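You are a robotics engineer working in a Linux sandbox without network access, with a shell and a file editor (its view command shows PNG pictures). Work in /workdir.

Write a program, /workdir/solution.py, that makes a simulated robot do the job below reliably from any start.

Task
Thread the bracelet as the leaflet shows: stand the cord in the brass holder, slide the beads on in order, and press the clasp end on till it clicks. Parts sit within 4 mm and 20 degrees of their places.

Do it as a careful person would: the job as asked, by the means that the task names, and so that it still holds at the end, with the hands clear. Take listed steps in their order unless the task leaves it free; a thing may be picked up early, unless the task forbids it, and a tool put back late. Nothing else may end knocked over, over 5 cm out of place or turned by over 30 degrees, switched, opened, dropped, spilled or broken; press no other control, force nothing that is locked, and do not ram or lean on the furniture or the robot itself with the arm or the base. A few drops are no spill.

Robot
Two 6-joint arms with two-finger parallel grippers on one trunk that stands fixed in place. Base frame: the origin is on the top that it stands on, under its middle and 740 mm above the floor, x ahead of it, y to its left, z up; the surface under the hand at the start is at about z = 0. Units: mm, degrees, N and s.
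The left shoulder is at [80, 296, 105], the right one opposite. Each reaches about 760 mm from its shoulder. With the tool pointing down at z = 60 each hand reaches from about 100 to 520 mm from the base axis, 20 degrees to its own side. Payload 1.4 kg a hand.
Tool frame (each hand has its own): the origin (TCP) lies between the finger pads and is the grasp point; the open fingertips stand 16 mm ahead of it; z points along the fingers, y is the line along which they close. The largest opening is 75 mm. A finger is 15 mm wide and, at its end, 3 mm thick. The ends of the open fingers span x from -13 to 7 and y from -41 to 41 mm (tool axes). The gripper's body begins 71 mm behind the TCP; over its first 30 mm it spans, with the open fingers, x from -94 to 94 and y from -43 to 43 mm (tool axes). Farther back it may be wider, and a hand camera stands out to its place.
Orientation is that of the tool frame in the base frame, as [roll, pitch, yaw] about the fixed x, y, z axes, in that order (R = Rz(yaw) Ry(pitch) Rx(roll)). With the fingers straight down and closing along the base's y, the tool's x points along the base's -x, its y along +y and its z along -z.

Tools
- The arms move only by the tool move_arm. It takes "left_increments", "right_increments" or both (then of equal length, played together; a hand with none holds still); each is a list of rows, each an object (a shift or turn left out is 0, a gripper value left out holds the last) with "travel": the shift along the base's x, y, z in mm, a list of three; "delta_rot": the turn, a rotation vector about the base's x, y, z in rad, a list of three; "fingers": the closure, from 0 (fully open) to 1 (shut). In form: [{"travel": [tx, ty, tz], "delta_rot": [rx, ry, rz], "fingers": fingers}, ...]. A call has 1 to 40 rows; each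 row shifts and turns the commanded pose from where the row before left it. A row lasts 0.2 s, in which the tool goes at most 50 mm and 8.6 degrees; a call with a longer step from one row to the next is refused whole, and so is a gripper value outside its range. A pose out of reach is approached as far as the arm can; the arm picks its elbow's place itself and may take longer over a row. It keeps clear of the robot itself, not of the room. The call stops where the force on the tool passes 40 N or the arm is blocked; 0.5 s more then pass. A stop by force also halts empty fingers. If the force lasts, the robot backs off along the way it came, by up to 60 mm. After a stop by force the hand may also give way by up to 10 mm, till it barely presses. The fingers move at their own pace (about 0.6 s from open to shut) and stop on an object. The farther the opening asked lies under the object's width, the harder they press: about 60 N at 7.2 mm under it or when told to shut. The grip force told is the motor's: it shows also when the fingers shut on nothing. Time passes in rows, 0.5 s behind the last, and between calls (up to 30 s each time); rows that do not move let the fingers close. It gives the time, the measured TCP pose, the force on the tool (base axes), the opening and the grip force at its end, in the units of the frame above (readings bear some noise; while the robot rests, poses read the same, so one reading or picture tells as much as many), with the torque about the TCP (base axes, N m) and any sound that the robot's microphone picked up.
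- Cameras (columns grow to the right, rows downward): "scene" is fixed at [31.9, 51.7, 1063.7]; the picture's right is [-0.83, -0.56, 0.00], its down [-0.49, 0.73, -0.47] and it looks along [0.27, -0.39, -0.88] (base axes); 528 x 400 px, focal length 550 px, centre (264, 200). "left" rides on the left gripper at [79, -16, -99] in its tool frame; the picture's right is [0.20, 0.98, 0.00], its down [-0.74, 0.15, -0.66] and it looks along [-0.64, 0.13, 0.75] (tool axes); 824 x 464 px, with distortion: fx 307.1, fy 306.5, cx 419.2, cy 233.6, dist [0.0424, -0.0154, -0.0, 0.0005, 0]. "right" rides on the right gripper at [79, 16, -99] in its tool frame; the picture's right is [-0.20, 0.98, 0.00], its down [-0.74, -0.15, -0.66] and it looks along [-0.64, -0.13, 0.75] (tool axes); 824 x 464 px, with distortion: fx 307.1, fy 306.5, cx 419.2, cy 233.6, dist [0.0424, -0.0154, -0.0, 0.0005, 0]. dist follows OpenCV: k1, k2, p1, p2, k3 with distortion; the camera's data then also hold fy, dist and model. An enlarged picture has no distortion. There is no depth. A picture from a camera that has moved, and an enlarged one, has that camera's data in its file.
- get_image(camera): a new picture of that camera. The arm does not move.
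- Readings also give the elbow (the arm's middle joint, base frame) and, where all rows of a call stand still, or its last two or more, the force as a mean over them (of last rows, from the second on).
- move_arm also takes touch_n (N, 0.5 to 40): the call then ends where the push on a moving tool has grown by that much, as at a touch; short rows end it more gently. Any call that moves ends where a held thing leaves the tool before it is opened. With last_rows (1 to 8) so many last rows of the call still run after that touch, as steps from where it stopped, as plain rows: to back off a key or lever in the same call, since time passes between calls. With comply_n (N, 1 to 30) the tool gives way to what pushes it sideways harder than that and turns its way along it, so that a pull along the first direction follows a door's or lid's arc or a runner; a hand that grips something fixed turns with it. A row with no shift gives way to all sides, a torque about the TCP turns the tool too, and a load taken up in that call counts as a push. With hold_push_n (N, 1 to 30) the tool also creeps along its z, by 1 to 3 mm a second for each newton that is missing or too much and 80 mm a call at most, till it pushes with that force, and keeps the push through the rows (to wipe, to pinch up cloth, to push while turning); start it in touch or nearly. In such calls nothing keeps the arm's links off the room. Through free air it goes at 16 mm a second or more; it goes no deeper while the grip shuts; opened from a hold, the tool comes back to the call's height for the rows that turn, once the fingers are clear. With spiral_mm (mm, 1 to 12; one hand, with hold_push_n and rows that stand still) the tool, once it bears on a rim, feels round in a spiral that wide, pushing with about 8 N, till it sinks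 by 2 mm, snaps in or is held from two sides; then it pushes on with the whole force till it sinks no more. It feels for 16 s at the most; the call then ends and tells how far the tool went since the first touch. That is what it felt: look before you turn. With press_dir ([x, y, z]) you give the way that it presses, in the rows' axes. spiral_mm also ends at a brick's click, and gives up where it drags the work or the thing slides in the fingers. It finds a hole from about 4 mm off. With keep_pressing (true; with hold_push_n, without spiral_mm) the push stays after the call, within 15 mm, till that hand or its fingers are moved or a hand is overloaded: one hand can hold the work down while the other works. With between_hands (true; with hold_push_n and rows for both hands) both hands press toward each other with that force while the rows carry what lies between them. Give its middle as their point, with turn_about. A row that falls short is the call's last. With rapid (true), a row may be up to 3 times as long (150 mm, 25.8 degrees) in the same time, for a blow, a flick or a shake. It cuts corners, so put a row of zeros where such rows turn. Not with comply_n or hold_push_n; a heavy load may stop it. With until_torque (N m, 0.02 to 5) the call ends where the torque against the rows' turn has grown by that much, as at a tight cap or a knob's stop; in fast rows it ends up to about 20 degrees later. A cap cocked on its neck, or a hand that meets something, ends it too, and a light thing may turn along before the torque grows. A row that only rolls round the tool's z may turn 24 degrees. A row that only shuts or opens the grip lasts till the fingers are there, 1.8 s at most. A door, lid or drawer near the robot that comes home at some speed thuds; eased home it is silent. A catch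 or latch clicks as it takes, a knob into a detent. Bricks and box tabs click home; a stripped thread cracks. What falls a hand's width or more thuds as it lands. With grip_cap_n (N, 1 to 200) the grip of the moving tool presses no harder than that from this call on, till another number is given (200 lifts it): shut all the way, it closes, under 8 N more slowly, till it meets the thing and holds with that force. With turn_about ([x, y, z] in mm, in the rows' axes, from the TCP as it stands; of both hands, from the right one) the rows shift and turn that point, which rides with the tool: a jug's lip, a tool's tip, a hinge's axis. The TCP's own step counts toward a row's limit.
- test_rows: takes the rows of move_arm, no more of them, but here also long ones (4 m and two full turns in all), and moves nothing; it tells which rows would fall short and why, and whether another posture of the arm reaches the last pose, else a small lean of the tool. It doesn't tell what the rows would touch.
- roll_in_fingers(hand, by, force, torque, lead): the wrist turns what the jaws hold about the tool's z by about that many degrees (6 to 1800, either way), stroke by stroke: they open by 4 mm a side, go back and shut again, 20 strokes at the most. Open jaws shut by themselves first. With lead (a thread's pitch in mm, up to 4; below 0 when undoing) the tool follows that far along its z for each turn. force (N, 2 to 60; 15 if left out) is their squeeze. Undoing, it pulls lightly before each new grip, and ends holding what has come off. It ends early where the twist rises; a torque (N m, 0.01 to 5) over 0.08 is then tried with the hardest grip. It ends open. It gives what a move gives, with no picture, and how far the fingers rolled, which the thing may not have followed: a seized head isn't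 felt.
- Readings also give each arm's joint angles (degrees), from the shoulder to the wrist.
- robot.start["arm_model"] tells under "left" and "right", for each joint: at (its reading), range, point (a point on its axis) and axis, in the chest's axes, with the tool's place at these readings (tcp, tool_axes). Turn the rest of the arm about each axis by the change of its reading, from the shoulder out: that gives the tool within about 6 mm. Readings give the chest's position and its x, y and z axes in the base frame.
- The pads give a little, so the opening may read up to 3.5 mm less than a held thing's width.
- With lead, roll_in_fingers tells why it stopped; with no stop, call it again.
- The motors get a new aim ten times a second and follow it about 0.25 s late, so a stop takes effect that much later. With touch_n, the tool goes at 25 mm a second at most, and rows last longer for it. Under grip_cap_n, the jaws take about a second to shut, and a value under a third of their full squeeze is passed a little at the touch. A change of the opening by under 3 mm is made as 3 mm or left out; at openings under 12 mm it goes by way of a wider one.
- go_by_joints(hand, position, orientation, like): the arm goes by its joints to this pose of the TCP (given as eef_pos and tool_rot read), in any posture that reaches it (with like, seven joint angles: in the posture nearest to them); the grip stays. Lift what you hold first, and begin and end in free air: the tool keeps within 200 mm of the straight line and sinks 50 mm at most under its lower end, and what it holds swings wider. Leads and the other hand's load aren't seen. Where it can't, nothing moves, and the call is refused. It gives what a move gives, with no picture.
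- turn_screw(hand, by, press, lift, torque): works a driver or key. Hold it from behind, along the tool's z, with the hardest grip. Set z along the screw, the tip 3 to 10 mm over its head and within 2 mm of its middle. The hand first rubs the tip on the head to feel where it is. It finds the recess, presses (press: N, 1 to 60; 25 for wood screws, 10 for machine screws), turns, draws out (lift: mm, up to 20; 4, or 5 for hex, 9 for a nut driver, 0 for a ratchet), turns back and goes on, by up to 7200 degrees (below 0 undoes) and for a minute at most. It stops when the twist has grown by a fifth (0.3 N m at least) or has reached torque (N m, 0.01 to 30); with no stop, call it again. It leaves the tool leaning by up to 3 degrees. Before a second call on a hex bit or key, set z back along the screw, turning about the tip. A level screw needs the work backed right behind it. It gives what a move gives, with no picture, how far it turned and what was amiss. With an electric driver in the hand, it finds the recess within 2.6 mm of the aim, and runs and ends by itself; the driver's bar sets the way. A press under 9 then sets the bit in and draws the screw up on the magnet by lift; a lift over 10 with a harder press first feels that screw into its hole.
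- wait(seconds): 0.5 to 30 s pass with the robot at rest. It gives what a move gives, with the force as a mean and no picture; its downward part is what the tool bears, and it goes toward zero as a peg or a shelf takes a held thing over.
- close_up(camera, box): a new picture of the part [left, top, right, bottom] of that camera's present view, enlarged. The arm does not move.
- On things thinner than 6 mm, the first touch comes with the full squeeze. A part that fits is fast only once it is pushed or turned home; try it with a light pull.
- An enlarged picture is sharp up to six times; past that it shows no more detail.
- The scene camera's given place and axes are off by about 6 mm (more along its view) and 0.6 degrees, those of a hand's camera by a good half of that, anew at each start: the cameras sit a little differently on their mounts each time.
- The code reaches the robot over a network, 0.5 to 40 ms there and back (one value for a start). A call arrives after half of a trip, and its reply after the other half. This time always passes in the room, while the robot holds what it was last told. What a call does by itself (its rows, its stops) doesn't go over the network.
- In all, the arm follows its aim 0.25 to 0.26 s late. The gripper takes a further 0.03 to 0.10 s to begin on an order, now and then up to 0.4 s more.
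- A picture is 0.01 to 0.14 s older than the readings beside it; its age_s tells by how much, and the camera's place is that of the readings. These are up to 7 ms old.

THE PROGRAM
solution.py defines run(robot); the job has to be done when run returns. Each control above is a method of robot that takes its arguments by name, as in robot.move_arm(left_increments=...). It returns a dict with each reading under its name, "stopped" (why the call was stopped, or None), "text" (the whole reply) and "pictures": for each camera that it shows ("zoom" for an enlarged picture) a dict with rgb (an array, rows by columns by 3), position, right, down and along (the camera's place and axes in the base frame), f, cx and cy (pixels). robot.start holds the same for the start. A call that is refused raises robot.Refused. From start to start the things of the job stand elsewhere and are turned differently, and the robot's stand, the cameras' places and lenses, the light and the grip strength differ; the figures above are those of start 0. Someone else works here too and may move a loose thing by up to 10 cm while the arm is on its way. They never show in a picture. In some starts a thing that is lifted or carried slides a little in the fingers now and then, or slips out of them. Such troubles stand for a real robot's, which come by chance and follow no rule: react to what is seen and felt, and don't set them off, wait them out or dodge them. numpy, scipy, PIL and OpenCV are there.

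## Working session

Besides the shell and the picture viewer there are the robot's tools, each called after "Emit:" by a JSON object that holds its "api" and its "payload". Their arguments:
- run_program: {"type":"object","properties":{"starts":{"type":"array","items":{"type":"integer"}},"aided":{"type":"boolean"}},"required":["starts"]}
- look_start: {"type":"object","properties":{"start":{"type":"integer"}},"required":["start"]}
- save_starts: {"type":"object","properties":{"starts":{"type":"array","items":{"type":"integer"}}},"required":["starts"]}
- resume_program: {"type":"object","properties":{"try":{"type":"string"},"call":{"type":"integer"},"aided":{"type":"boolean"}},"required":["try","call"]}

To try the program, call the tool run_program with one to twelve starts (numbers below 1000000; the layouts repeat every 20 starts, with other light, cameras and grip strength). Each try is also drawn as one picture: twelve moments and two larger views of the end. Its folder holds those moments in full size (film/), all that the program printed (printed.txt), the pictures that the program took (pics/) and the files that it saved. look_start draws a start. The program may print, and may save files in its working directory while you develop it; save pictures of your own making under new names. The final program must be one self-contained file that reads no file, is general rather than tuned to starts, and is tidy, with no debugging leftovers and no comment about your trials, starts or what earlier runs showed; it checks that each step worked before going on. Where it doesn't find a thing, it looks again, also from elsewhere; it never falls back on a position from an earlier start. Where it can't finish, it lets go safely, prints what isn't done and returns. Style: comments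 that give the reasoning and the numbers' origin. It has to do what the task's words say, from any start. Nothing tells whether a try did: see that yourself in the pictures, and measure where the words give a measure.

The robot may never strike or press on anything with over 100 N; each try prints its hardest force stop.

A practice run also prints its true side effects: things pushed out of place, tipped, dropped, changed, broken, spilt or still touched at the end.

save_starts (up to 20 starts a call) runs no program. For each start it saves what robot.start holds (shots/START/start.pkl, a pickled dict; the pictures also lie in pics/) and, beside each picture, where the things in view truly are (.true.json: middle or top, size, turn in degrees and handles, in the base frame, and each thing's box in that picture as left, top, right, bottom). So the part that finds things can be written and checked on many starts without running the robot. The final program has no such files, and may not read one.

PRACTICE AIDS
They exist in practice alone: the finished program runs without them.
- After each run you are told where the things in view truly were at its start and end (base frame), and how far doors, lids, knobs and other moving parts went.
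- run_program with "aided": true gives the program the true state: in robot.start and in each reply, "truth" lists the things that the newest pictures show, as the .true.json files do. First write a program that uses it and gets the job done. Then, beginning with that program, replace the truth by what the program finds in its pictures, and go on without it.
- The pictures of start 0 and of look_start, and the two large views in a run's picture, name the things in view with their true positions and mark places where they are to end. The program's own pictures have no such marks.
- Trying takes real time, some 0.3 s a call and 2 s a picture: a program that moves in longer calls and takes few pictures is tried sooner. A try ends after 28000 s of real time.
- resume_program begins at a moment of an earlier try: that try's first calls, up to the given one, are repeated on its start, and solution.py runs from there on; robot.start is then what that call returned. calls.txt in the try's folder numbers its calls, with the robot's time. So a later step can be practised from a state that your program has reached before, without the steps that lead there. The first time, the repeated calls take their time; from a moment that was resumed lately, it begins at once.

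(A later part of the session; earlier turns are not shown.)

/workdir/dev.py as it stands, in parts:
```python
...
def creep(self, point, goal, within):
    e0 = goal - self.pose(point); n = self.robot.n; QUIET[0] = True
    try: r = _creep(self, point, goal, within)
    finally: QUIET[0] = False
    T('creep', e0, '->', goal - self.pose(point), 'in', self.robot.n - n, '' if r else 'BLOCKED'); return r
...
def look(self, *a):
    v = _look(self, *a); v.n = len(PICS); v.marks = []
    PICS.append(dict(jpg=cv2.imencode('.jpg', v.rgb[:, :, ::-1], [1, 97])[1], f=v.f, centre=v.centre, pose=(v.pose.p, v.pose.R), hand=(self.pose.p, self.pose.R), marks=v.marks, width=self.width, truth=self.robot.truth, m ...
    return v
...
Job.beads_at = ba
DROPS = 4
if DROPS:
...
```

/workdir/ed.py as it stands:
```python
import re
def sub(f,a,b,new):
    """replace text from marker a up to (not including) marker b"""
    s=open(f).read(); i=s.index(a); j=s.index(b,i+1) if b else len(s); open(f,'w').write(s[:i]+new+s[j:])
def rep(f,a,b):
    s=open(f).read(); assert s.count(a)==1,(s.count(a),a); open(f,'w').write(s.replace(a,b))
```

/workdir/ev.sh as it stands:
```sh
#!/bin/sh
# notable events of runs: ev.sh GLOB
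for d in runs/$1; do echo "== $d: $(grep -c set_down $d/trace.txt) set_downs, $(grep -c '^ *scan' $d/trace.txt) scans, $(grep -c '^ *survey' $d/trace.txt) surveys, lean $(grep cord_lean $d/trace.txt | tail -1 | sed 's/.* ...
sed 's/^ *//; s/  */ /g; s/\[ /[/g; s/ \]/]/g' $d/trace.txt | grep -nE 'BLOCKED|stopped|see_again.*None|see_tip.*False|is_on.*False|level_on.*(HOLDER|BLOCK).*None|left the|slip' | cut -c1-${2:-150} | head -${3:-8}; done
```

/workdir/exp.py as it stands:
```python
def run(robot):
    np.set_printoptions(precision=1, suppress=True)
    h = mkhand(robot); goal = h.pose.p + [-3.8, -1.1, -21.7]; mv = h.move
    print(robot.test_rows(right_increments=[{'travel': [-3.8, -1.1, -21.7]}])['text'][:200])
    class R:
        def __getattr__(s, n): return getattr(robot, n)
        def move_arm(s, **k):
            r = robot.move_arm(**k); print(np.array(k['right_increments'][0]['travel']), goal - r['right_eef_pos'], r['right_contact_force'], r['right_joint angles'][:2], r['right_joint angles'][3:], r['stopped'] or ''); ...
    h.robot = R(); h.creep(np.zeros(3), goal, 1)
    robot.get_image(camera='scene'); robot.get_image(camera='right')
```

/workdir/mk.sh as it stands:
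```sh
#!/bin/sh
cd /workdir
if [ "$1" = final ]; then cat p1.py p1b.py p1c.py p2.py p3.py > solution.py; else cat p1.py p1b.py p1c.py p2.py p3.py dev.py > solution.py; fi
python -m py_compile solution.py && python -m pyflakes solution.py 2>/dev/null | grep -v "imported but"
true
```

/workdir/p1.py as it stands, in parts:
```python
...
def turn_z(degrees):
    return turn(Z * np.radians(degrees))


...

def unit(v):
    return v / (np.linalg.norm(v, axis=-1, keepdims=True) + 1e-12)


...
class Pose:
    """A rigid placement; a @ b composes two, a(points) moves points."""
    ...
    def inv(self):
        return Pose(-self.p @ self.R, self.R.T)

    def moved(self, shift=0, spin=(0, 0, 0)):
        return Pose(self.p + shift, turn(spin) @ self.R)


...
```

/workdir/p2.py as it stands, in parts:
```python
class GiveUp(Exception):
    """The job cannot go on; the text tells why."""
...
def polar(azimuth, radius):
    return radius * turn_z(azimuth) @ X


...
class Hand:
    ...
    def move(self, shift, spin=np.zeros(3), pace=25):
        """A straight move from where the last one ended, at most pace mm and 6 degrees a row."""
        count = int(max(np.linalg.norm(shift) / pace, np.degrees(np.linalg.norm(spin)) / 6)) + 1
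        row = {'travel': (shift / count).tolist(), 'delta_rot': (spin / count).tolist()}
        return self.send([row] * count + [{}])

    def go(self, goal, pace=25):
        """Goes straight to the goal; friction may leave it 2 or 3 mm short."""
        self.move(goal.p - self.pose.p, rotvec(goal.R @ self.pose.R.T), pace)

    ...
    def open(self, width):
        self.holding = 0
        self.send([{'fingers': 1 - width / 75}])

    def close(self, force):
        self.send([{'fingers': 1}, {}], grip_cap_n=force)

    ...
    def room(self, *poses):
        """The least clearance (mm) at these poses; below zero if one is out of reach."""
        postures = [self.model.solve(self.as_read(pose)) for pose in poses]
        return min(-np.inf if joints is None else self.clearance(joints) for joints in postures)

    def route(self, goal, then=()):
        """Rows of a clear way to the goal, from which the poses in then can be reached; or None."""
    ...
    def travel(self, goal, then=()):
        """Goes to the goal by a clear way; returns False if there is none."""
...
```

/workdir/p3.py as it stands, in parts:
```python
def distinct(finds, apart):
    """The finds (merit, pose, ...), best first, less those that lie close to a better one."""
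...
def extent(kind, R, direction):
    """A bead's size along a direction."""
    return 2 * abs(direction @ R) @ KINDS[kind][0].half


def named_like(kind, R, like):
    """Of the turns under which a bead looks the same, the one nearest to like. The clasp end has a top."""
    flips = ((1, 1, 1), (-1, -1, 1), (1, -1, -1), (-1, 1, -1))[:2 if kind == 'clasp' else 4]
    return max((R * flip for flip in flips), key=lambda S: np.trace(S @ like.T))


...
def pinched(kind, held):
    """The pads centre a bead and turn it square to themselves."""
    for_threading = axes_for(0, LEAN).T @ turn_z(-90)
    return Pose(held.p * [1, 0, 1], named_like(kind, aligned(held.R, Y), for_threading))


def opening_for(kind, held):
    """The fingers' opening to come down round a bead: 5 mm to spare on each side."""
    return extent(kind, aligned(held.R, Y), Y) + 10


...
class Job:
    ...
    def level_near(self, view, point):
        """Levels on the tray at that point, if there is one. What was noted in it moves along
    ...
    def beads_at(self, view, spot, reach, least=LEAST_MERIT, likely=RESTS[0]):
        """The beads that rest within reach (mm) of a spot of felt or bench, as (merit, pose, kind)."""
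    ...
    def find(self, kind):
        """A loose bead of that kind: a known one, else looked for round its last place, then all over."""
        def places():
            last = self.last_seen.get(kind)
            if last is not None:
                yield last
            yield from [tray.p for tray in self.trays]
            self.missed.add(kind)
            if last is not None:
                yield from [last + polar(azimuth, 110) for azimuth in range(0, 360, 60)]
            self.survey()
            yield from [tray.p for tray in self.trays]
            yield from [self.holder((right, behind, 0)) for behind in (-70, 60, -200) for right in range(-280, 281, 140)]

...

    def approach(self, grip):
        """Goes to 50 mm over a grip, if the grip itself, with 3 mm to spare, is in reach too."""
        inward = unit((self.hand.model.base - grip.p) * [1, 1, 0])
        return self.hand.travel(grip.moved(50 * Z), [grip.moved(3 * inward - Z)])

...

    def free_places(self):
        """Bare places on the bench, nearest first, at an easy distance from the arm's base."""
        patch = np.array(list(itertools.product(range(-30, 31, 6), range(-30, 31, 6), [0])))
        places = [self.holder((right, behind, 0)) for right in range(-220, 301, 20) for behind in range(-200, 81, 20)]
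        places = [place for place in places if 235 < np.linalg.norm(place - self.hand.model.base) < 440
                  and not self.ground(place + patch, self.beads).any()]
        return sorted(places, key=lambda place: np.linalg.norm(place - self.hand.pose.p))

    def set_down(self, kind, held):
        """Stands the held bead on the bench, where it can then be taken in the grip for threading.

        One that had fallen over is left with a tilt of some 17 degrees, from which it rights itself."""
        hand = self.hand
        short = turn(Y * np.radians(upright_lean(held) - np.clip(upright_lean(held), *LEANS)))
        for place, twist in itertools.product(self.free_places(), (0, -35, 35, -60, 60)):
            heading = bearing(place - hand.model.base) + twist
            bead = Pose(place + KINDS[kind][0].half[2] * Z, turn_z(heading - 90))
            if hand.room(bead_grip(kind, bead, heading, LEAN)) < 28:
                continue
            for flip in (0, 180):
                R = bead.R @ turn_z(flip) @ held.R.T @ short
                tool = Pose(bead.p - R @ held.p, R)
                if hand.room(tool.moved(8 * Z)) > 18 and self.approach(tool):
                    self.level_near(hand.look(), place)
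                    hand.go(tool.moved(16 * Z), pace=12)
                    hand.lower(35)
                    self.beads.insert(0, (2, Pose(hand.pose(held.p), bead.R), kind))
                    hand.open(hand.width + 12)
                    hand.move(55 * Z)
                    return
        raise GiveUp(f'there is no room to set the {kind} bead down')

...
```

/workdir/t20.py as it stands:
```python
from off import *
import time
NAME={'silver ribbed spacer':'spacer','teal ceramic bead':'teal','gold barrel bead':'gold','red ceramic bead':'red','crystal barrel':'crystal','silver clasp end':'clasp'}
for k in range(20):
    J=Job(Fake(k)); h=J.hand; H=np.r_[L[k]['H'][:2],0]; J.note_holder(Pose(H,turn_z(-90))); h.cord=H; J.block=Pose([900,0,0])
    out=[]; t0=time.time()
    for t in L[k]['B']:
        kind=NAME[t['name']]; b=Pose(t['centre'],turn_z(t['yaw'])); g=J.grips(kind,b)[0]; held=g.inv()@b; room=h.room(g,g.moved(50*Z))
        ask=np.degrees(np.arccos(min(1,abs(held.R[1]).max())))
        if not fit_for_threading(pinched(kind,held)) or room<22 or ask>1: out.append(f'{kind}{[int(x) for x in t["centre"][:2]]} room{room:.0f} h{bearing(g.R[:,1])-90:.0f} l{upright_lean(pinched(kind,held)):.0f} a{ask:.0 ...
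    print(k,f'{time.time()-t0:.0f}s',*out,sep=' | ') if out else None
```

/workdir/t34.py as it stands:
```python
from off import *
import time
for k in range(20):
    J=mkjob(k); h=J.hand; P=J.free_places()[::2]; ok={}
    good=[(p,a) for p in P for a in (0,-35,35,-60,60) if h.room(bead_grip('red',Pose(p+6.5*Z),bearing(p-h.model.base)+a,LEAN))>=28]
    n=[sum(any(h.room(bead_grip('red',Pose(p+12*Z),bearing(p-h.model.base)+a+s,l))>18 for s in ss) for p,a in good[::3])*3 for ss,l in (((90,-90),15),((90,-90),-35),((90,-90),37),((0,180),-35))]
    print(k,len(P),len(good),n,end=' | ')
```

```bash
cd /workdir && cat moved.py; for r in 029_start34:593 029_start50:189 029_start63:520; do d=${r%:*}; n=${r#*:}; echo "== $d"; sed 's/^ *//; s/  */ /g; s/\[ /[/g; s/ \]/]/g' runs/$d/trace.txt | sed -n "$((n-12)),$((n+22))p" | grep -E '^#|see_again|level_on|^scan|^=' | cut -c1-120; done
```

```text
import sys,re,glob,numpy as np
for d in sorted(glob.glob('runs/'+sys.argv[1])):
    seen=[];t=0;cur=''
    for l in open(d+'/trace.txt'):
        m=re.match(r'\s*\.\d+ t([\d.]+)',l)
        if m:t=float(m[1])
        m=re.match(r'\s*thread\((\w+)',l)
        if m:cur=m[1]
        m=re.match(r'\s*# (.*?) \[(.*?)\] (\S+) (\S+)',l)
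        if m and 'tray' not in m[1]:
            p=np.array(eval(m[2]))
            if p[2]<20 or 'cord' in m[1] and p[2]<106:
                old=[q for n,q in seen if n==m[1]]
                if t>45 and old and min(np.linalg.norm(p-q) for q in old)>6 and not ('set_down' in last): print(d[5:],t,cur,m[1],p,m[3],m[4],'from',[list(map(int,q[:2])) for q in old[:3]])
                seen.append((m[1],p))
        if re.match(r'\s*(set_down|thread)\(',l): last=l
        elif 'last' not in dir(): last=''
== 029_start34
= <[265.9 -100.8 7.7] y117 t0.0>
level_on(v63,TRAY,<[224.5 -72.3 0.] y-64 t0.0>,45) = <[227.2 -74.5 0.] y-64 t0.0>
see_again(gold,<[268.8 -102.9 7.7] y117 t0.0>,25) = None
scan([268.8 -102.9 0.])
level_on(v65,TRAY,<[227.2 -74.5 0.] y-64 t0.0>,45) = <[226.2 -74.8 0.] y-64 t0.0>
= <[214.9 -69.6 8.9] y118 t0.0>
level_on(v66,TRAY,<[226.2 -74.8 0.] y-64 t0.0>,45) = <[229.4 -73.8 -0.] y-64 t0.0>
see_again(gold,<[218.2 -68.5 8.9] y118 t0.0>,25) = <[218.3 -68.8 9.2] y118 t0.0>
see_again(gold,<[218.3 -68.8 9.2] y118 t0.0>,8) = <[217.7 -68.2 9.5] y117 t0.0>
see_again(gold,<[217.7 -68.2 9.5] y117 t0.0>,5) = <[217.5 -67.8 9.] y117 t0.0>
== 029_start50
= <[310.3 -411.1 10.5] y64 t0.0>
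# ceramic bead tray [290.0, -402.0, 7.0] -98.0 0
# blue ceramic bead [268.0, -399.0, 11.0] -105.0 0
level_on(v24,TRAY,<[287.1 -407.9 -0.] y-98 t0.0>,45) = <[288.1 -408.2 0.] y-97 t0.0>
see_again(teal,<[311.3 -411.1 10.5] y65 t0.0>,25) = <[310.8 -410.5 11.2] y63 t0.0>
# teal ceramic bead [292.0, -373.0, 11.0] -112.0 0
see_again(teal,<[310.8 -410.5 11.2] y63 t0.0>,8) = None
= <[260.1 -448.9 11.2] y72 t0.0>
level_on(v27,TRAY,<[288.1 -408.2 0.] y-97 t0.0>,45) = <[286.1 -411. 0.] y-98 t0.0>
see_again(teal,<[257.6 -451.3 11.2] y71 t0.0>,25) = <[257.2 -451.2 11.4] y71 t0.0>
see_again(teal,<[257.2 -451.2 11.4] y71 t0.0>,8) = <[257.4 -451.1 10.4] y70 t0.0>
see_again(teal,<[257.4 -451.1 10.4] y70 t0.0>,5) = <[257. -450.6 10.9] y71 t0.0>
= <[2.2 0. 11.5] y-90 t27.9>
== 029_start63
= <[316. -451. 10.2] y92 t0.0>
level_on(v56,TRAY,<[305.7 -402. 0.] y-106 t0.0>,45) = <[303.3 -401.5 0.] y-106 t0.0>
see_again(red,<[313.8 -450.4 10.2] y92 t0.0>,25) = <[312.4 -450.7 10.8] y91 t0.0>
# red ceramic bead [290.0, -427.0, 11.0] -89.0 0
see_again(red,<[312.4 -450.7 10.8] y91 t0.0>,8) = None
scan([312.4 -450.7 0.])
level_on(v59,TRAY,<[303.3 -401.5 0.] y-106 t0.0>,45) = <[305. -401.5 -0.] y-106 t0.0>
= <[293.9 -428.9 10.] y94 t0.0>
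level_on(v60,TRAY,<[305. -401.5 -0.] y-106 t0.0>,45) = <[303.5 -400.5 0.] y-107 t0.0>
see_again(red,<[292.1 -427.7 10.] y93 t0.0>,25) = <[292. -427.9 11.2] y94 t0.0>
see_again(red,<[292. -427.9 11.2] y94 t0.0>,8) = <[292.6 -427.1 10.6] y94 t0.0>
see_again(red,<[292.6 -427.1 10.6] y94 t0.0>,5) = <[293. -427.4 10.6] y94 t0.0>
```

```bash
cd /workdir && python moved.py '02[0-9]*' 2>&1 | grep -v -E '^02[2-5]' | cut -c1-150 | head -40; ls runs | sed 's/_start/ /' | awk '{a[$1]=a[$1]" "$2} END{for(k in a) print k, a[k]}' | sort | tail -16
```

```text
Traceback (most recent call last):
  File "/workdir/moved.py", line 4, in <module>
    for l in open(d+'/trace.txt'):
             ~~~~^^^^^^^^^^^^^^^^
FileNotFoundError: [Errno 2] No such file or directory: 'runs/020_start32/trace.txt'
016  12 15 16 3 7 8
017  14
018  22 24 32 35 36 39
019  32
020  32
021  21 32 36 39
022  10 3 7
023  0
024  13 3 7
025  3 7
026  10 13 25 3 31 7
027  26 29 34 40 41 44 55 59
028  34
029  26 34 42 50 56 63
030  14 19 3 6
031  14 19 3 6
```

```bash
cd /workdir && (python moved.py '01[68]*'; python moved.py '021*'; python moved.py '027*';  python moved.py '029*') 2>&1 | cut -c1-150 | head -40
```

```text
016_start8 475.2 gold gold barrel bead [324.  24.  10.] -117.0 0 from [[273, 27], [315, -63], [273, 29]]
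018_start24 245.1 red red ceramic bead [ 220. -260.   11.] -101.0 0 from [[235, -285], [241, -186], [235, -286]]
018_start32 349.3 red red ceramic bead [ 254. -250.   11.] -54.0 0 from [[297, -248], [246, -163]]
018_start35 132.1 teal teal ceramic bead [ 418. -443.   11.] -89.0 0 from [[403, -473], [430, -415]]
018_start35 653.1 clasp silver clasp end [ 143. -361.    8.] 80.0 90 from [[415, -374], [416, -376], [417, -376]]
021_start21 613.2 spacer silver ribbed spacer [233.   8.   9.] -97.0 0 from [[207, -27], [263, 5], [263, 7]]
027_start34 253.0 teal teal ceramic bead [ 319. -448.   11.] -66.0 0 from [[323, -455], [331, -392]]
029_start26 102.7 spacer silver ribbed spacer [136.  16.   9.] -66.0 0 from [[157, 38], [122, -15]]
029_start34 355.7 crystal gold barrel bead [215. -57.  10.] -65.0 0 from [[265, -94], [189, -31]]
029_start50 159.5 teal teal ceramic bead [ 292. -373.   11.] -112.0 0 from [[261, -443], [313, -406]]
029_start63 401.0 red red ceramic bead [ 290. -427.   11.] -89.0 0 from [[310, -450], [295, -352]]
```

```bash
cd /workdir && python - <<'E'
from ed import *
s=open('p3.py').read()
a=s.index("    def approach(self, grip):"); b=s.index("    def free_places(self):")
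new='''    def over(self, grip):
        """The pose 50 mm over a grip; and the grip itself with 3 mm to spare, which has to be in reach too."""
        inward = unit((self.hand.model.base - grip.p) * [1, 1, 0])
        return grip.moved(50 * Z), [grip.moved(3 * inward - Z)]

    def see_again(self, kind, bead, reach):
        """A close look for a bead within reach (mm) of where it was seen; its pose or None."""
        view, spot = self.hand.look(bead.p, 20 + 2 * reach), bead.p - extent(kind, bead.R, Z) / 2 * Z
        # Its depth may be some mm off, but it rests on the bench or on felt.
        spot[2] = np.clip(spot[2], -4, 12)
        # Known to be there, it may be fainter than a new find.
        finds = [find for rise in (0, -4, 4) for find in self.beads_at(view, spot + rise * Z, reach, 1.3, bead.R)]
        for _, pose, seen in distinct(finds, 12):
            if seen == kind:
                # Which way a fallen clasp end points was told better from straight above.
                turns = [named_like(kind, R, bead.R) for R in (pose.R, turn_z(180) @ pose.R)]
                return Pose(pose.p, min(turns, key=lambda R: angle_between(R, bead.R)))
        return None

    def pick(self, kind):
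        """Takes up a bead of that kind; returns its pose in the tool's frame."""
        hand, bead = self.hand, self.find(kind)
        hindered, hidden = [], False
        for _ in range(12):
            grips = (grip for grip in self.grips(kind, bead) if all(angle_between(grip.R, R) > 23 for R in hindered))
            grip = next((grip for grip in grips if hand.travel(*self.over(grip))), None)
            if grip is None:
                raise GiveUp(f'the {kind} bead is out of reach')
            held = grip.inv() @ bead
            opening = opening_for(kind, held)
            hand.open(opening)
            expected = self.level_near(hand.look(), bead.p) @ bead
            bead = self.see_again(kind, expected, 25)
            if bead is None:
                self.last_seen[kind] = expected.p
                self.refuted.append(expected.p)
                bead, hindered, hidden = self.find(kind), [], False
                continue
            if angle_between(bead.R, expected.R) > 15 or hand.route(*self.over(bead @ held.inv())) is None:
                continue
            hand.go(bead.moved(14 * Z) @ held.inv(), pace=12)
            for reach in (8, 5):
                seen = self.see_again(kind, bead, reach)
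                if seen is not None and angle_between(seen.R, bead.R) < 15:
                    bead = seen
                elif not hidden:
                    # It has been moved; or, if the next look from above still shows it, a wall or
                    # a neighbour hides it from close by, and that look has to do.
                    hidden = True
                    break
                if not hand.creep(held.p, bead.p, 1):
                    hindered.append(grip.R)
                    break
            else:
                hand.close(18)
                # The pads give by about 1 mm. The width also tells on which side a fallen bead lies.
                for quarter in (0, 90):
                    held = pinched(kind, hand.pose.inv() @ bead @ Pose(R=turn_z(quarter)))
                    if abs(extent(kind, held.R, Y) - 1 - hand.width) < 2:
                        hand.holding, self.load = hand.width, (kind, held)
                        hand.move(55 * Z, pace=15)
                        return held
                hand.open(opening)
                hindered.append(grip.R)
            hand.move(max(0, 65 - hand.pose.p[2]) * Z)
        raise GiveUp(f'the {kind} bead could not be gripped')

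'''
open('p3.py','w').write(s[:a]+new+s[b:])
rep('p3.py',"if hand.room(tool.moved(8 * Z)) > 18 and self.approach(tool):","if hand.room(tool.moved(8 * Z)) > 18 and hand.travel(*self.over(tool)):")
rep('p3.py',"""                yield from [last + polar(azimuth, 110) for azimuth in range(0, 360, 60)]
""","""                # Silver on the light bench stands out only from some angles, so the views overlap.
                yield from [last + polar(azimuth, 110) for azimuth in range(0, 360, 60)]
                yield from [last + polar(azimuth, 55) for azimuth in range(30, 360, 120)]
""")
rep('p3.py',"return max((R * flip for flip in flips), key=lambda S: np.trace(S @ like.T))","return min((R * flip for flip in flips), key=lambda S: angle_between(S, like))")
rep('p1.py',"""def unit(v):""","""def angle_between(R, S):
    return np.degrees(np.arccos(np.clip((np.trace(R @ S.T) - 1) / 2, -1, 1)))


def unit(v):""")
E
grep -n "approach" p3.py dev.py exp.py t20.py t34.py; ./mk.sh
```

```text
(no output)
```

```bash
cd /workdir && python - <<'E'
from ed import *
rep('p3.py',"""            grips = (grip for grip in self.grips(kind, bead) if all(angle_between(grip.R, R) > 23 for R in hindered))
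""","""            grips = sorted(self.grips(kind, bead), key=lambda grip: sum(angle_between(grip.R, R) < 23 for R in failed))
""")
s=open('p3.py').read().replace('hindered','failed'); open('p3.py','w').write(s)
E
sed -i 's/^DROPS = 4/DROPS = 0/' dev.py; ./mk.sh; grep -n failed p3.py
```

```text
540:        failed, hidden = [], False
542:            grips = sorted(self.grips(kind, bead), key=lambda grip: sum(angle_between(grip.R, R) < 23 for R in failed))
554:                bead, failed, hidden = self.find(kind), [], False
569:                    failed.append(grip.R)
581:                failed.append(grip.R)
```

Emit:
{"api": "run_program", "payload": {"starts": [60,61,65,67,68,72,75,77]}}

```text
start 60: the program ran to its end; ended at 647 s after 691 calls; force stops 0; side effects: none; picture: runs/032_start60/film.png
truly, at the start (base frame, mm): silver ribbed spacer middle [305.0, -212.0, 9.0], turned -95.0 degrees; teal ceramic bead middle [164.0, -486.0, 11.0], turned -133.0 degrees; gold barrel bead middle [260.0, -200.0, 10.0], turned -124.0 degrees; red ceramic bead middle [203.0, -510.0, 11.0], turned -104.0 degrees; crystal barrel middle [239.0, -285.0, 14.0], turned -91.0 degrees; red ceramic bead middle [211.0, -411.0, 11.0], turned -125.0 degrees; gold barrel bead middle [283.0, -297.0, 10.0], turned -103.0 degrees; teal ceramic bead middle [226.0, -473.0, 11.0], turned -141.0 degrees; silver ribbed spacer middle [249.0, -243.0, 9.0], turned -87.0 degrees; brown bracelet cord middle [440.0, -250.0, 104.0], turned -92.0 degrees; silver clasp end middle [250.0, -435.0, 12.0], turned -122.0 degrees; oak spacer tube middle [425.0, 385.0, 60.0], turned -90.0 degrees; spring comb middle [367.0, 385.0, 60.0], turned -90.0 degrees; warp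 roller middle [309.0, 385.0, 72.0], turned -90.0 degrees; oak parts rack middle [367.0, 385.0, 18.0], turned -90.0 degrees; blue ceramic bead middle [187.0, -448.0, 11.0], turned -129.0 degrees
truly, at the end (base frame, mm): silver ribbed spacer middle [377.0, -400.0, 38.0], turned -89.0 degrees; teal ceramic bead middle [376.0, -400.0, 129.0], turned -96.0 degrees; gold barrel bead middle [377.0, -400.0, 60.0], turned -88.0 degrees; red ceramic bead middle [377.0, -400.0, 105.0], turned -77.0 degrees; crystal barrel middle [377.0, -400.0, 89.0], turned -83.0 degrees; red ceramic bead middle [377.0, -400.0, 72.0], turned -69.0 degrees; gold barrel bead middle [378.0, -401.0, 117.0], turned -92.0 degrees; teal ceramic bead middle [377.0, -400.0, 48.0], turned -89.0 degrees; silver ribbed spacer middle [377.0, -400.0, 140.0], turned -93.0 degrees; brown bracelet cord middle [377.0, -400.0, 112.0], turned -89.0 degrees; silver clasp end middle [377.0, -400.0, 207.0], turned -91.0 degrees; oak spacer tube middle [425.0, 385.0, 60.0], turned -90.0 degrees; spring comb middle [367.0, 385.0, 60.0], turned -90.0 degrees; warp roller middle [309.0, 385.0, 72.0], turned -90.0 degrees; oak parts rack middle [367.0, 385.0, 18.0], turned -90.0 degrees; plain loom side middle [432.0, 180.0, 6.0], turned -90.0 degrees
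The bracelet is threaded and its clasp end has clicked.
calls 691 pics 91 t 647 cpu 60 tries ++++++++++ []

start 61: the program ran to its end; ended at 756 s after 1008 calls; force stops 0; side effects: none; picture: runs/032_start61/film.png
truly, at the start (base frame, mm): silver ribbed spacer middle [263.0, 5.0, 9.0], turned -95.0 degrees; gold barrel bead middle [218.0, 16.0, 10.0], turned -124.0 degrees; crystal barrel middle [197.0, -69.0, 14.0], turned -91.0 degrees; red ceramic bead middle [168.0, -251.0, 11.0], turned -58.0 degrees; gold barrel bead middle [241.0, -80.0, 10.0], turned -103.0 degrees; silver ribbed spacer middle [207.0, -27.0, 9.0], turned -87.0 degrees; brown bracelet cord middle [453.0, -25.0, 104.0], turned -99.0 degrees; silver clasp end middle [206.0, -225.0, 12.0], turned -55.0 degrees; oak spacer tube middle [425.0, 175.0, 60.0], turned -90.0 degrees; spring comb middle [367.0, 175.0, 60.0], turned -90.0 degrees; plain loom side middle [432.0, 380.0, 6.0], turned -90.0 degrees; bolted loom side middle [317.0, 380.0, 61.0], turned -90.0 degrees; warp roller middle [309.0, 175.0, 72.0], turned -90.0 degrees; oak parts rack middle [367.0, 175.0, 18.0], turned -90.0 degrees; ceramic bead tray middle [212.0, -274.0, 7.0], turned -55.0 degrees; red roller knob middle [367.0, 102.0, 10.0], turned -90.0 degrees
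truly, at the end (base frame, mm): silver ribbed spacer middle [376.0, -200.0, 140.0], turned -89.0 degrees; teal ceramic bead middle [378.0, -199.0, 129.0], turned -95.0 degrees; gold barrel bead middle [378.0, -200.0, 117.0], turned 79.0 degrees; red ceramic bead middle [378.0, -199.0, 72.0], turned -97.0 degrees; crystal barrel middle [377.0, -200.0, 89.0], turned -91.0 degrees; red ceramic bead middle [377.0, -199.0, 105.0], turned 90.0 degrees; gold barrel bead middle [377.0, -200.0, 60.0], turned -89.0 degrees; teal ceramic bead middle [378.0, -200.0, 48.0], turned -90.0 degrees; silver ribbed spacer middle [378.0, -200.0, 38.0], turned -90.0 degrees; brown bracelet cord middle [377.0, -200.0, 112.0], turned -90.0 degrees; silver clasp end middle [377.0, -200.0, 207.0], turned -90.0 degrees; oak spacer tube middle [425.0, 175.0, 60.0], turned -90.0 degrees; spring comb middle [367.0, 175.0, 60.0], turned -90.0 degrees; plain loom side middle [432.0, 380.0, 6.0], turned -90.0 degrees; bolted loom side middle [317.0, 380.0, 61.0], turned -90.0 degrees; warp roller middle [309.0, 175.0, 72.0], turned -90.0 degrees
The bracelet is threaded and its clasp end has clicked.
calls 1008 pics 104 t 756 cpu 66 tries ++++++++++ []

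start 65: the program ran to its end; ended at 875 s after 1133 calls; force stops 0; side effects: none; picture: runs/032_start65/film.png
truly, at the start (base frame, mm): silver ribbed spacer middle [270.0, -9.0, 9.0], turned -96.0 degrees; teal ceramic bead middle [218.0, -345.0, 11.0], turned -69.0 degrees; gold barrel bead middle [225.0, 2.0, 10.0], turned -125.0 degrees; red ceramic bead middle [257.0, -321.0, 11.0], turned -40.0 degrees; crystal barrel middle [203.0, -83.0, 14.0], turned -92.0 degrees; red ceramic bead middle [172.0, -270.0, 11.0], turned -61.0 degrees; gold barrel bead middle [248.0, -95.0, 10.0], turned -104.0 degrees; teal ceramic bead middle [234.0, -283.0, 11.0], turned -77.0 degrees; silver ribbed spacer middle [214.0, -40.0, 9.0], turned -88.0 degrees; brown bracelet cord middle [473.0, -137.0, 104.0], turned -107.0 degrees; silver clasp end middle [211.0, -246.0, 12.0], turned -58.0 degrees; oak spacer tube middle [425.0, 175.0, 60.0], turned -90.0 degrees; spring comb middle [367.0, 175.0, 60.0], turned -90.0 degrees; plain loom side middle [432.0, 380.0, 6.0], turned -90.0 degrees; bolted loom side middle [317.0, 380.0, 61.0], turned -90.0 degrees; oak parts rack middle [367.0, 175.0, 18.0], turned -90.0 degrees
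truly, at the end (base frame, mm): silver ribbed spacer middle [377.0, -201.0, 38.0], turned -90.0 degrees; teal ceramic bead middle [377.0, -201.0, 48.0], turned -110.0 degrees; gold barrel bead middle [377.0, -200.0, 117.0], turned 92.0 degrees; red ceramic bead middle [377.0, -200.0, 105.0], turned -79.0 degrees; crystal barrel middle [377.0, -199.0, 89.0], turned -87.0 degrees; red ceramic bead middle [377.0, -200.0, 72.0], turned 104.0 degrees; gold barrel bead middle [377.0, -201.0, 60.0], turned -87.0 degrees; teal ceramic bead middle [377.0, -201.0, 129.0], turned -89.0 degrees; silver ribbed spacer middle [378.0, -200.0, 140.0], turned -84.0 degrees; brown bracelet cord middle [377.0, -200.0, 112.0], turned -89.0 degrees; silver clasp end middle [377.0, -200.0, 207.0], turned -89.0 degrees; oak spacer tube middle [425.0, 175.0, 60.0], turned -90.0 degrees; spring comb middle [367.0, 175.0, 60.0], turned -90.0 degrees; plain loom side middle [432.0, 380.0, 6.0], turned -90.0 degrees; bolted loom side middle [317.0, 380.0, 61.0], turned -90.0 degrees; warp roller middle [309.0, 175.0, 72.0], turned -90.0 degrees
The bracelet is threaded and its clasp end has clicked.
calls 1133 pics 112 t 875 cpu 74 tries ++++++++++ []

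start 67: the program ran to its end; ended at 711 s after 678 calls; force stops 0; side effects: none; picture: runs/032_start67/film.png
truly, at the start (base frame, mm): silver ribbed spacer middle [289.0, -12.0, 9.0], turned -71.0 degrees; teal ceramic bead middle [236.0, -360.0, 11.0], turned -136.0 degrees; gold barrel bead middle [244.0, -21.0, 10.0], turned -100.0 degrees; red ceramic bead middle [274.0, -387.0, 11.0], turned -107.0 degrees; crystal barrel middle [260.0, -107.0, 14.0], turned -67.0 degrees; red ceramic bead middle [287.0, -288.0, 11.0], turned -128.0 degrees; gold barrel bead middle [305.0, -99.0, 10.0], turned -79.0 degrees; teal ceramic bead middle [299.0, -351.0, 11.0], turned -144.0 degrees; silver ribbed spacer middle [252.0, -64.0, 9.0], turned -63.0 degrees; brown bracelet cord middle [406.0, -61.0, 104.0], turned -91.0 degrees; silver clasp end middle [325.0, -315.0, 12.0], turned -125.0 degrees; oak spacer tube middle [425.0, 175.0, 60.0], turned -90.0 degrees; spring comb middle [367.0, 175.0, 60.0], turned -90.0 degrees; plain loom side middle [432.0, 380.0, 6.0], turned -90.0 degrees; bolted loom side middle [317.0, 380.0, 61.0], turned -90.0 degrees; warp roller middle [309.0, 175.0, 72.0], turned -90.0 degrees
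truly, at the end (base frame, mm): silver ribbed spacer middle [378.0, -201.0, 140.0], turned -91.0 degrees; teal ceramic bead middle [377.0, -200.0, 48.0], turned -89.0 degrees; gold barrel bead middle [377.0, -201.0, 60.0], turned -107.0 degrees; red ceramic bead middle [377.0, -200.0, 72.0], turned -92.0 degrees; crystal barrel middle [377.0, -200.0, 89.0], turned -92.0 degrees; red ceramic bead middle [377.0, -200.0, 105.0], turned -88.0 degrees; gold barrel bead middle [376.0, -200.0, 117.0], turned -92.0 degrees; teal ceramic bead middle [376.0, -200.0, 129.0], turned -92.0 degrees; silver ribbed spacer middle [376.0, -200.0, 38.0], turned -89.0 degrees; brown bracelet cord middle [377.0, -200.0, 112.0], turned -90.0 degrees; silver clasp end middle [377.0, -200.0, 207.0], turned -89.0 degrees; oak spacer tube middle [425.0, 175.0, 60.0], turned -90.0 degrees; spring comb middle [367.0, 175.0, 60.0], turned -90.0 degrees; plain loom side middle [432.0, 380.0, 6.0], turned -90.0 degrees; bolted loom side middle [317.0, 380.0, 61.0], turned -90.0 degrees; warp roller middle [309.0, 175.0, 72.0], turned -90.0 degrees
The bracelet is threaded and its clasp end has clicked.
calls 678 pics 91 t 711 cpu 59 tries +-+++++++++ []

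start 68: the program ran to its end; ended at 677 s after 639 calls; force stops 0; side effects: none; picture: runs/032_start68/film.png
truly, at the start (base frame, mm): silver ribbed spacer middle [319.0, 25.0, 9.0], turned -83.0 degrees; teal ceramic bead middle [237.0, -391.0, 11.0], turned -123.0 degrees; gold barrel bead middle [273.0, 27.0, 10.0], turned -112.0 degrees; red ceramic bead middle [280.0, -408.0, 11.0], turned -94.0 degrees; crystal barrel middle [269.0, -61.0, 14.0], turned -79.0 degrees; red ceramic bead middle [270.0, -310.0, 11.0], turned -115.0 degrees; gold barrel bead middle [315.0, -63.0, 10.0], turned -91.0 degrees; teal ceramic bead middle [297.0, -368.0, 11.0], turned -131.0 degrees; silver ribbed spacer middle [271.0, -17.0, 9.0], turned -75.0 degrees; brown bracelet cord middle [472.0, -121.0, 104.0], turned -76.0 degrees; silver clasp end middle [313.0, -327.0, 12.0], turned -112.0 degrees; plain loom side middle [432.0, 380.0, 6.0], turned -90.0 degrees; oak spacer tube middle [425.0, 175.0, 60.0], turned -90.0 degrees; spring comb middle [367.0, 175.0, 60.0], turned -90.0 degrees; bolted loom side middle [317.0, 380.0, 61.0], turned -90.0 degrees; oak parts rack middle [367.0, 175.0, 18.0], turned -90.0 degrees
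truly, at the end (base frame, mm): silver ribbed spacer middle [376.0, -200.0, 140.0], turned -88.0 degrees; teal ceramic bead middle [378.0, -201.0, 48.0], turned -83.0 degrees; gold barrel bead middle [377.0, -200.0, 117.0], turned 89.0 degrees; red ceramic bead middle [377.0, -201.0, 72.0], turned -110.0 degrees; crystal barrel middle [377.0, -200.0, 89.0], turned -90.0 degrees; red ceramic bead middle [376.0, -200.0, 105.0], turned -89.0 degrees; gold barrel bead middle [376.0, -201.0, 60.0], turned -91.0 degrees; teal ceramic bead middle [376.0, -200.0, 129.0], turned -102.0 degrees; silver ribbed spacer middle [376.0, -200.0, 38.0], turned -94.0 degrees; brown bracelet cord middle [377.0, -200.0, 112.0], turned -91.0 degrees; silver clasp end middle [377.0, -200.0, 207.0], turned -90.0 degrees; plain loom side middle [432.0, 380.0, 6.0], turned -90.0 degrees; oak spacer tube middle [425.0, 175.0, 60.0], turned -90.0 degrees; spring comb middle [367.0, 175.0, 60.0], turned -90.0 degrees; bolted loom side middle [317.0, 380.0, 61.0], turned -90.0 degrees; warp roller middle [309.0, 175.0, 72.0], turned -90.0 degrees
The bracelet is threaded and its clasp end has clicked.
calls 639 pics 91 t 677 cpu 58 tries +-+++++++++ []

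start 72: the program ran to its end; ended at 673 s after 660 calls; force stops 0; side effects: none; picture: runs/032_start72/film.png
truly, at the start (base frame, mm): silver ribbed spacer middle [229.0, 75.0, 9.0], turned -50.0 degrees; teal ceramic bead middle [251.0, -250.0, 11.0], turned -98.0 degrees; gold barrel bead middle [189.0, 51.0, 10.0], turned -79.0 degrees; red ceramic bead middle [297.0, -248.0, 11.0], turned -69.0 degrees; crystal barrel middle [235.0, -24.0, 14.0], turned -46.0 degrees; red ceramic bead middle [246.0, -163.0, 11.0], turned -90.0 degrees; gold barrel bead middle [274.0, -1.0, 10.0], turned -58.0 degrees; teal ceramic bead middle [294.0, -204.0, 11.0], turned -106.0 degrees; silver ribbed spacer middle [212.0, 13.0, 9.0], turned -42.0 degrees; brown bracelet cord middle [388.0, 75.0, 104.0], turned -90.0 degrees; silver clasp end middle [292.0, -160.0, 12.0], turned -87.0 degrees; oak spacer tube middle [425.0, 275.0, 60.0], turned -90.0 degrees; spring comb middle [367.0, 275.0, 60.0], turned -90.0 degrees; warp roller middle [309.0, 275.0, 72.0], turned -90.0 degrees; oak parts rack middle [367.0, 275.0, 18.0], turned -90.0 degrees; red roller knob middle [367.0, 202.0, 10.0], turned -90.0 degrees
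truly, at the end (base frame, mm): silver ribbed spacer middle [376.0, -100.0, 140.0], turned -90.0 degrees; teal ceramic bead middle [377.0, -100.0, 129.0], turned -98.0 degrees; gold barrel bead middle [376.0, -100.0, 60.0], turned -96.0 degrees; red ceramic bead middle [376.0, -100.0, 72.0], turned -90.0 degrees; crystal barrel middle [378.0, -100.0, 89.0], turned -85.0 degrees; red ceramic bead middle [377.0, -99.0, 105.0], turned -92.0 degrees; gold barrel bead middle [376.0, -100.0, 117.0], turned -99.0 degrees; teal ceramic bead middle [377.0, -100.0, 48.0], turned -101.0 degrees; silver ribbed spacer middle [377.0, -99.0, 38.0], turned -105.0 degrees; brown bracelet cord middle [377.0, -100.0, 112.0], turned -90.0 degrees; silver clasp end middle [377.0, -100.0, 207.0], turned -90.0 degrees; oak spacer tube middle [425.0, 275.0, 60.0], turned -90.0 degrees; spring comb middle [367.0, 275.0, 60.0], turned -90.0 degrees; warp roller middle [309.0, 275.0, 72.0], turned -90.0 degrees; oak parts rack middle [367.0, 275.0, 18.0], turned -90.0 degrees; red roller knob middle [367.0, 202.0, 10.0], turned -90.0 degrees
The bracelet is threaded and its clasp end has clicked.
calls 660 pics 94 t 673 cpu 69 tries ++++++++++ []

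start 75: the program ran to its end; ended at 779 s after 733 calls; force stops 0; side effects: none; picture: runs/032_start75/film.png
truly, at the start (base frame, mm): silver ribbed spacer middle [189.0, -52.0, 9.0], turned -44.0 degrees; teal ceramic bead middle [403.0, -473.0, 11.0], turned -80.0 degrees; gold barrel bead middle [153.0, -80.0, 10.0], turned -73.0 degrees; red ceramic bead middle [446.0, -456.0, 11.0], turned -51.0 degrees; crystal barrel middle [206.0, -150.0, 14.0], turned -40.0 degrees; red ceramic bead middle [372.0, -391.0, 11.0], turned -72.0 degrees; gold barrel bead middle [243.0, -122.0, 10.0], turned -52.0 degrees; teal ceramic bead middle [430.0, -415.0, 11.0], turned -88.0 degrees; brown bracelet cord middle [430.0, -92.0, 104.0], turned -80.0 degrees; silver clasp end middle [415.0, -374.0, 12.0], turned -69.0 degrees; oak spacer tube middle [425.0, 175.0, 60.0], turned -90.0 degrees; spring comb middle [367.0, 175.0, 60.0], turned -90.0 degrees; plain loom side middle [432.0, 380.0, 6.0], turned -90.0 degrees; bolted loom side middle [317.0, 380.0, 61.0], turned -90.0 degrees; warp roller middle [309.0, 175.0, 72.0], turned -90.0 degrees; oak parts rack middle [367.0, 175.0, 18.0], turned -90.0 degrees
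truly, at the end (base frame, mm): silver ribbed spacer middle [376.0, -200.0, 140.0], turned -88.0 degrees; teal ceramic bead middle [377.0, -201.0, 129.0], turned -86.0 degrees; gold barrel bead middle [376.0, -200.0, 117.0], turned -88.0 degrees; red ceramic bead middle [376.0, -200.0, 105.0], turned -89.0 degrees; crystal barrel middle [377.0, -200.0, 89.0], turned -73.0 degrees; red ceramic bead middle [377.0, -200.0, 72.0], turned -73.0 degrees; gold barrel bead middle [377.0, -199.0, 60.0], turned -84.0 degrees; teal ceramic bead middle [378.0, -200.0, 48.0], turned -90.0 degrees; silver ribbed spacer middle [377.0, -201.0, 38.0], turned -102.0 degrees; brown bracelet cord middle [377.0, -200.0, 112.0], turned -90.0 degrees; silver clasp end middle [377.0, -200.0, 207.0], turned -88.0 degrees; oak spacer tube middle [425.0, 175.0, 60.0], turned -90.0 degrees; spring comb middle [367.0, 175.0, 60.0], turned -90.0 degrees; plain loom side middle [432.0, 380.0, 6.0], turned -90.0 degrees; bolted loom side middle [317.0, 380.0, 61.0], turned -90.0 degrees; warp roller middle [309.0, 175.0, 72.0], turned -90.0 degrees
The bracelet is threaded and its clasp end has clicked.
calls 733 pics 100 t 780 cpu 63 tries --+++-+++++++ []

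start 77: the program ran to its end; ended at 653 s after 619 calls; force stops 0; side effects: none; picture: runs/032_start77/film.png
truly, at the start (base frame, mm): teal ceramic bead middle [275.0, -422.0, 11.0], turned -110.0 degrees; red ceramic bead middle [320.0, -429.0, 11.0], turned -81.0 degrees; crystal barrel middle [243.0, -158.0, 14.0], turned -42.0 degrees; red ceramic bead middle [289.0, -335.0, 11.0], turned -102.0 degrees; teal ceramic bead middle [327.0, -386.0, 11.0], turned -118.0 degrees; brown bracelet cord middle [440.0, -63.0, 104.0], turned -63.0 degrees; silver clasp end middle [335.0, -342.0, 12.0], turned -99.0 degrees; spring comb middle [367.0, 175.0, 60.0], turned -90.0 degrees; oak spacer tube middle [425.0, 175.0, 60.0], turned -90.0 degrees; plain loom side middle [432.0, 380.0, 6.0], turned -90.0 degrees; bolted loom side middle [317.0, 380.0, 61.0], turned -90.0 degrees; warp roller middle [309.0, 175.0, 72.0], turned -90.0 degrees; oak parts rack middle [367.0, 175.0, 18.0], turned -90.0 degrees; ceramic bead tray middle [305.0, -382.0, 7.0], turned -99.0 degrees; red roller knob middle [367.0, 102.0, 10.0], turned -90.0 degrees; black ratchet disc middle [432.0, 102.0, 5.0], turned -90.0 degrees
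truly, at the end (base frame, mm): silver ribbed spacer middle [376.0, -200.0, 38.0], turned -87.0 degrees; teal ceramic bead middle [377.0, -200.0, 48.0], turned -89.0 degrees; gold barrel bead middle [377.0, -201.0, 60.0], turned -90.0 degrees; red ceramic bead middle [377.0, -200.0, 105.0], turned -91.0 degrees; crystal barrel middle [378.0, -200.0, 89.0], turned -89.0 degrees; red ceramic bead middle [378.0, -200.0, 72.0], turned -85.0 degrees; gold barrel bead middle [377.0, -200.0, 117.0], turned -91.0 degrees; teal ceramic bead middle [377.0, -200.0, 129.0], turned -89.0 degrees; silver ribbed spacer middle [376.0, -200.0, 140.0], turned -91.0 degrees; brown bracelet cord middle [377.0, -200.0, 112.0], turned -90.0 degrees; silver clasp end middle [377.0, -200.0, 207.0], turned -89.0 degrees; spring comb middle [367.0, 175.0, 60.0], turned -90.0 degrees; oak spacer tube middle [425.0, 175.0, 60.0], turned -90.0 degrees; plain loom side middle [432.0, 380.0, 6.0], turned -90.0 degrees; bolted loom side middle [317.0, 380.0, 61.0], turned -90.0 degrees; warp roller middle [309.0, 175.0, 72.0], turned -90.0 degrees
The bracelet is threaded and its clasp end has clicked.
calls 619 pics 89 t 653 cpu 57 tries ++++++++++ []
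```

```bash
cd /workdir; for f in p1 p1b p1c p2 p3; do cp $f.py my/${f}_v5.py; done; ./ev.sh '032*' 130 4; ls runs/032_start65
```

```text
== runs/032_start60: 0 set_downs, 2 scans, 1 surveys, lean 15
== runs/032_start61: 3 set_downs, 2 scans, 1 surveys, lean 25
== runs/032_start65: 4 set_downs, 2 scans, 1 surveys, lean 21
== runs/032_start67: 0 set_downs, 2 scans, 1 surveys, lean 17
== runs/032_start68: 0 set_downs, 2 scans, 1 surveys, lean 17
== runs/032_start72: 0 set_downs, 2 scans, 1 surveys, lean 31
166:see_again(teal,<[266.4 -220.8 10.7] y74 t0.0>,5) = None
178:see_again(teal,<[266. -219.5 10.9] y74 t0.0>,5) = None
== runs/032_start75: 1 set_downs, 2 scans, 1 surveys, lean 15
== runs/032_start77: 0 set_downs, 2 scans, 1 surveys, lean 15
calls.txt
film
film.png
pics
pics.pkl
printed.txt
solution.py
trace.txt
```

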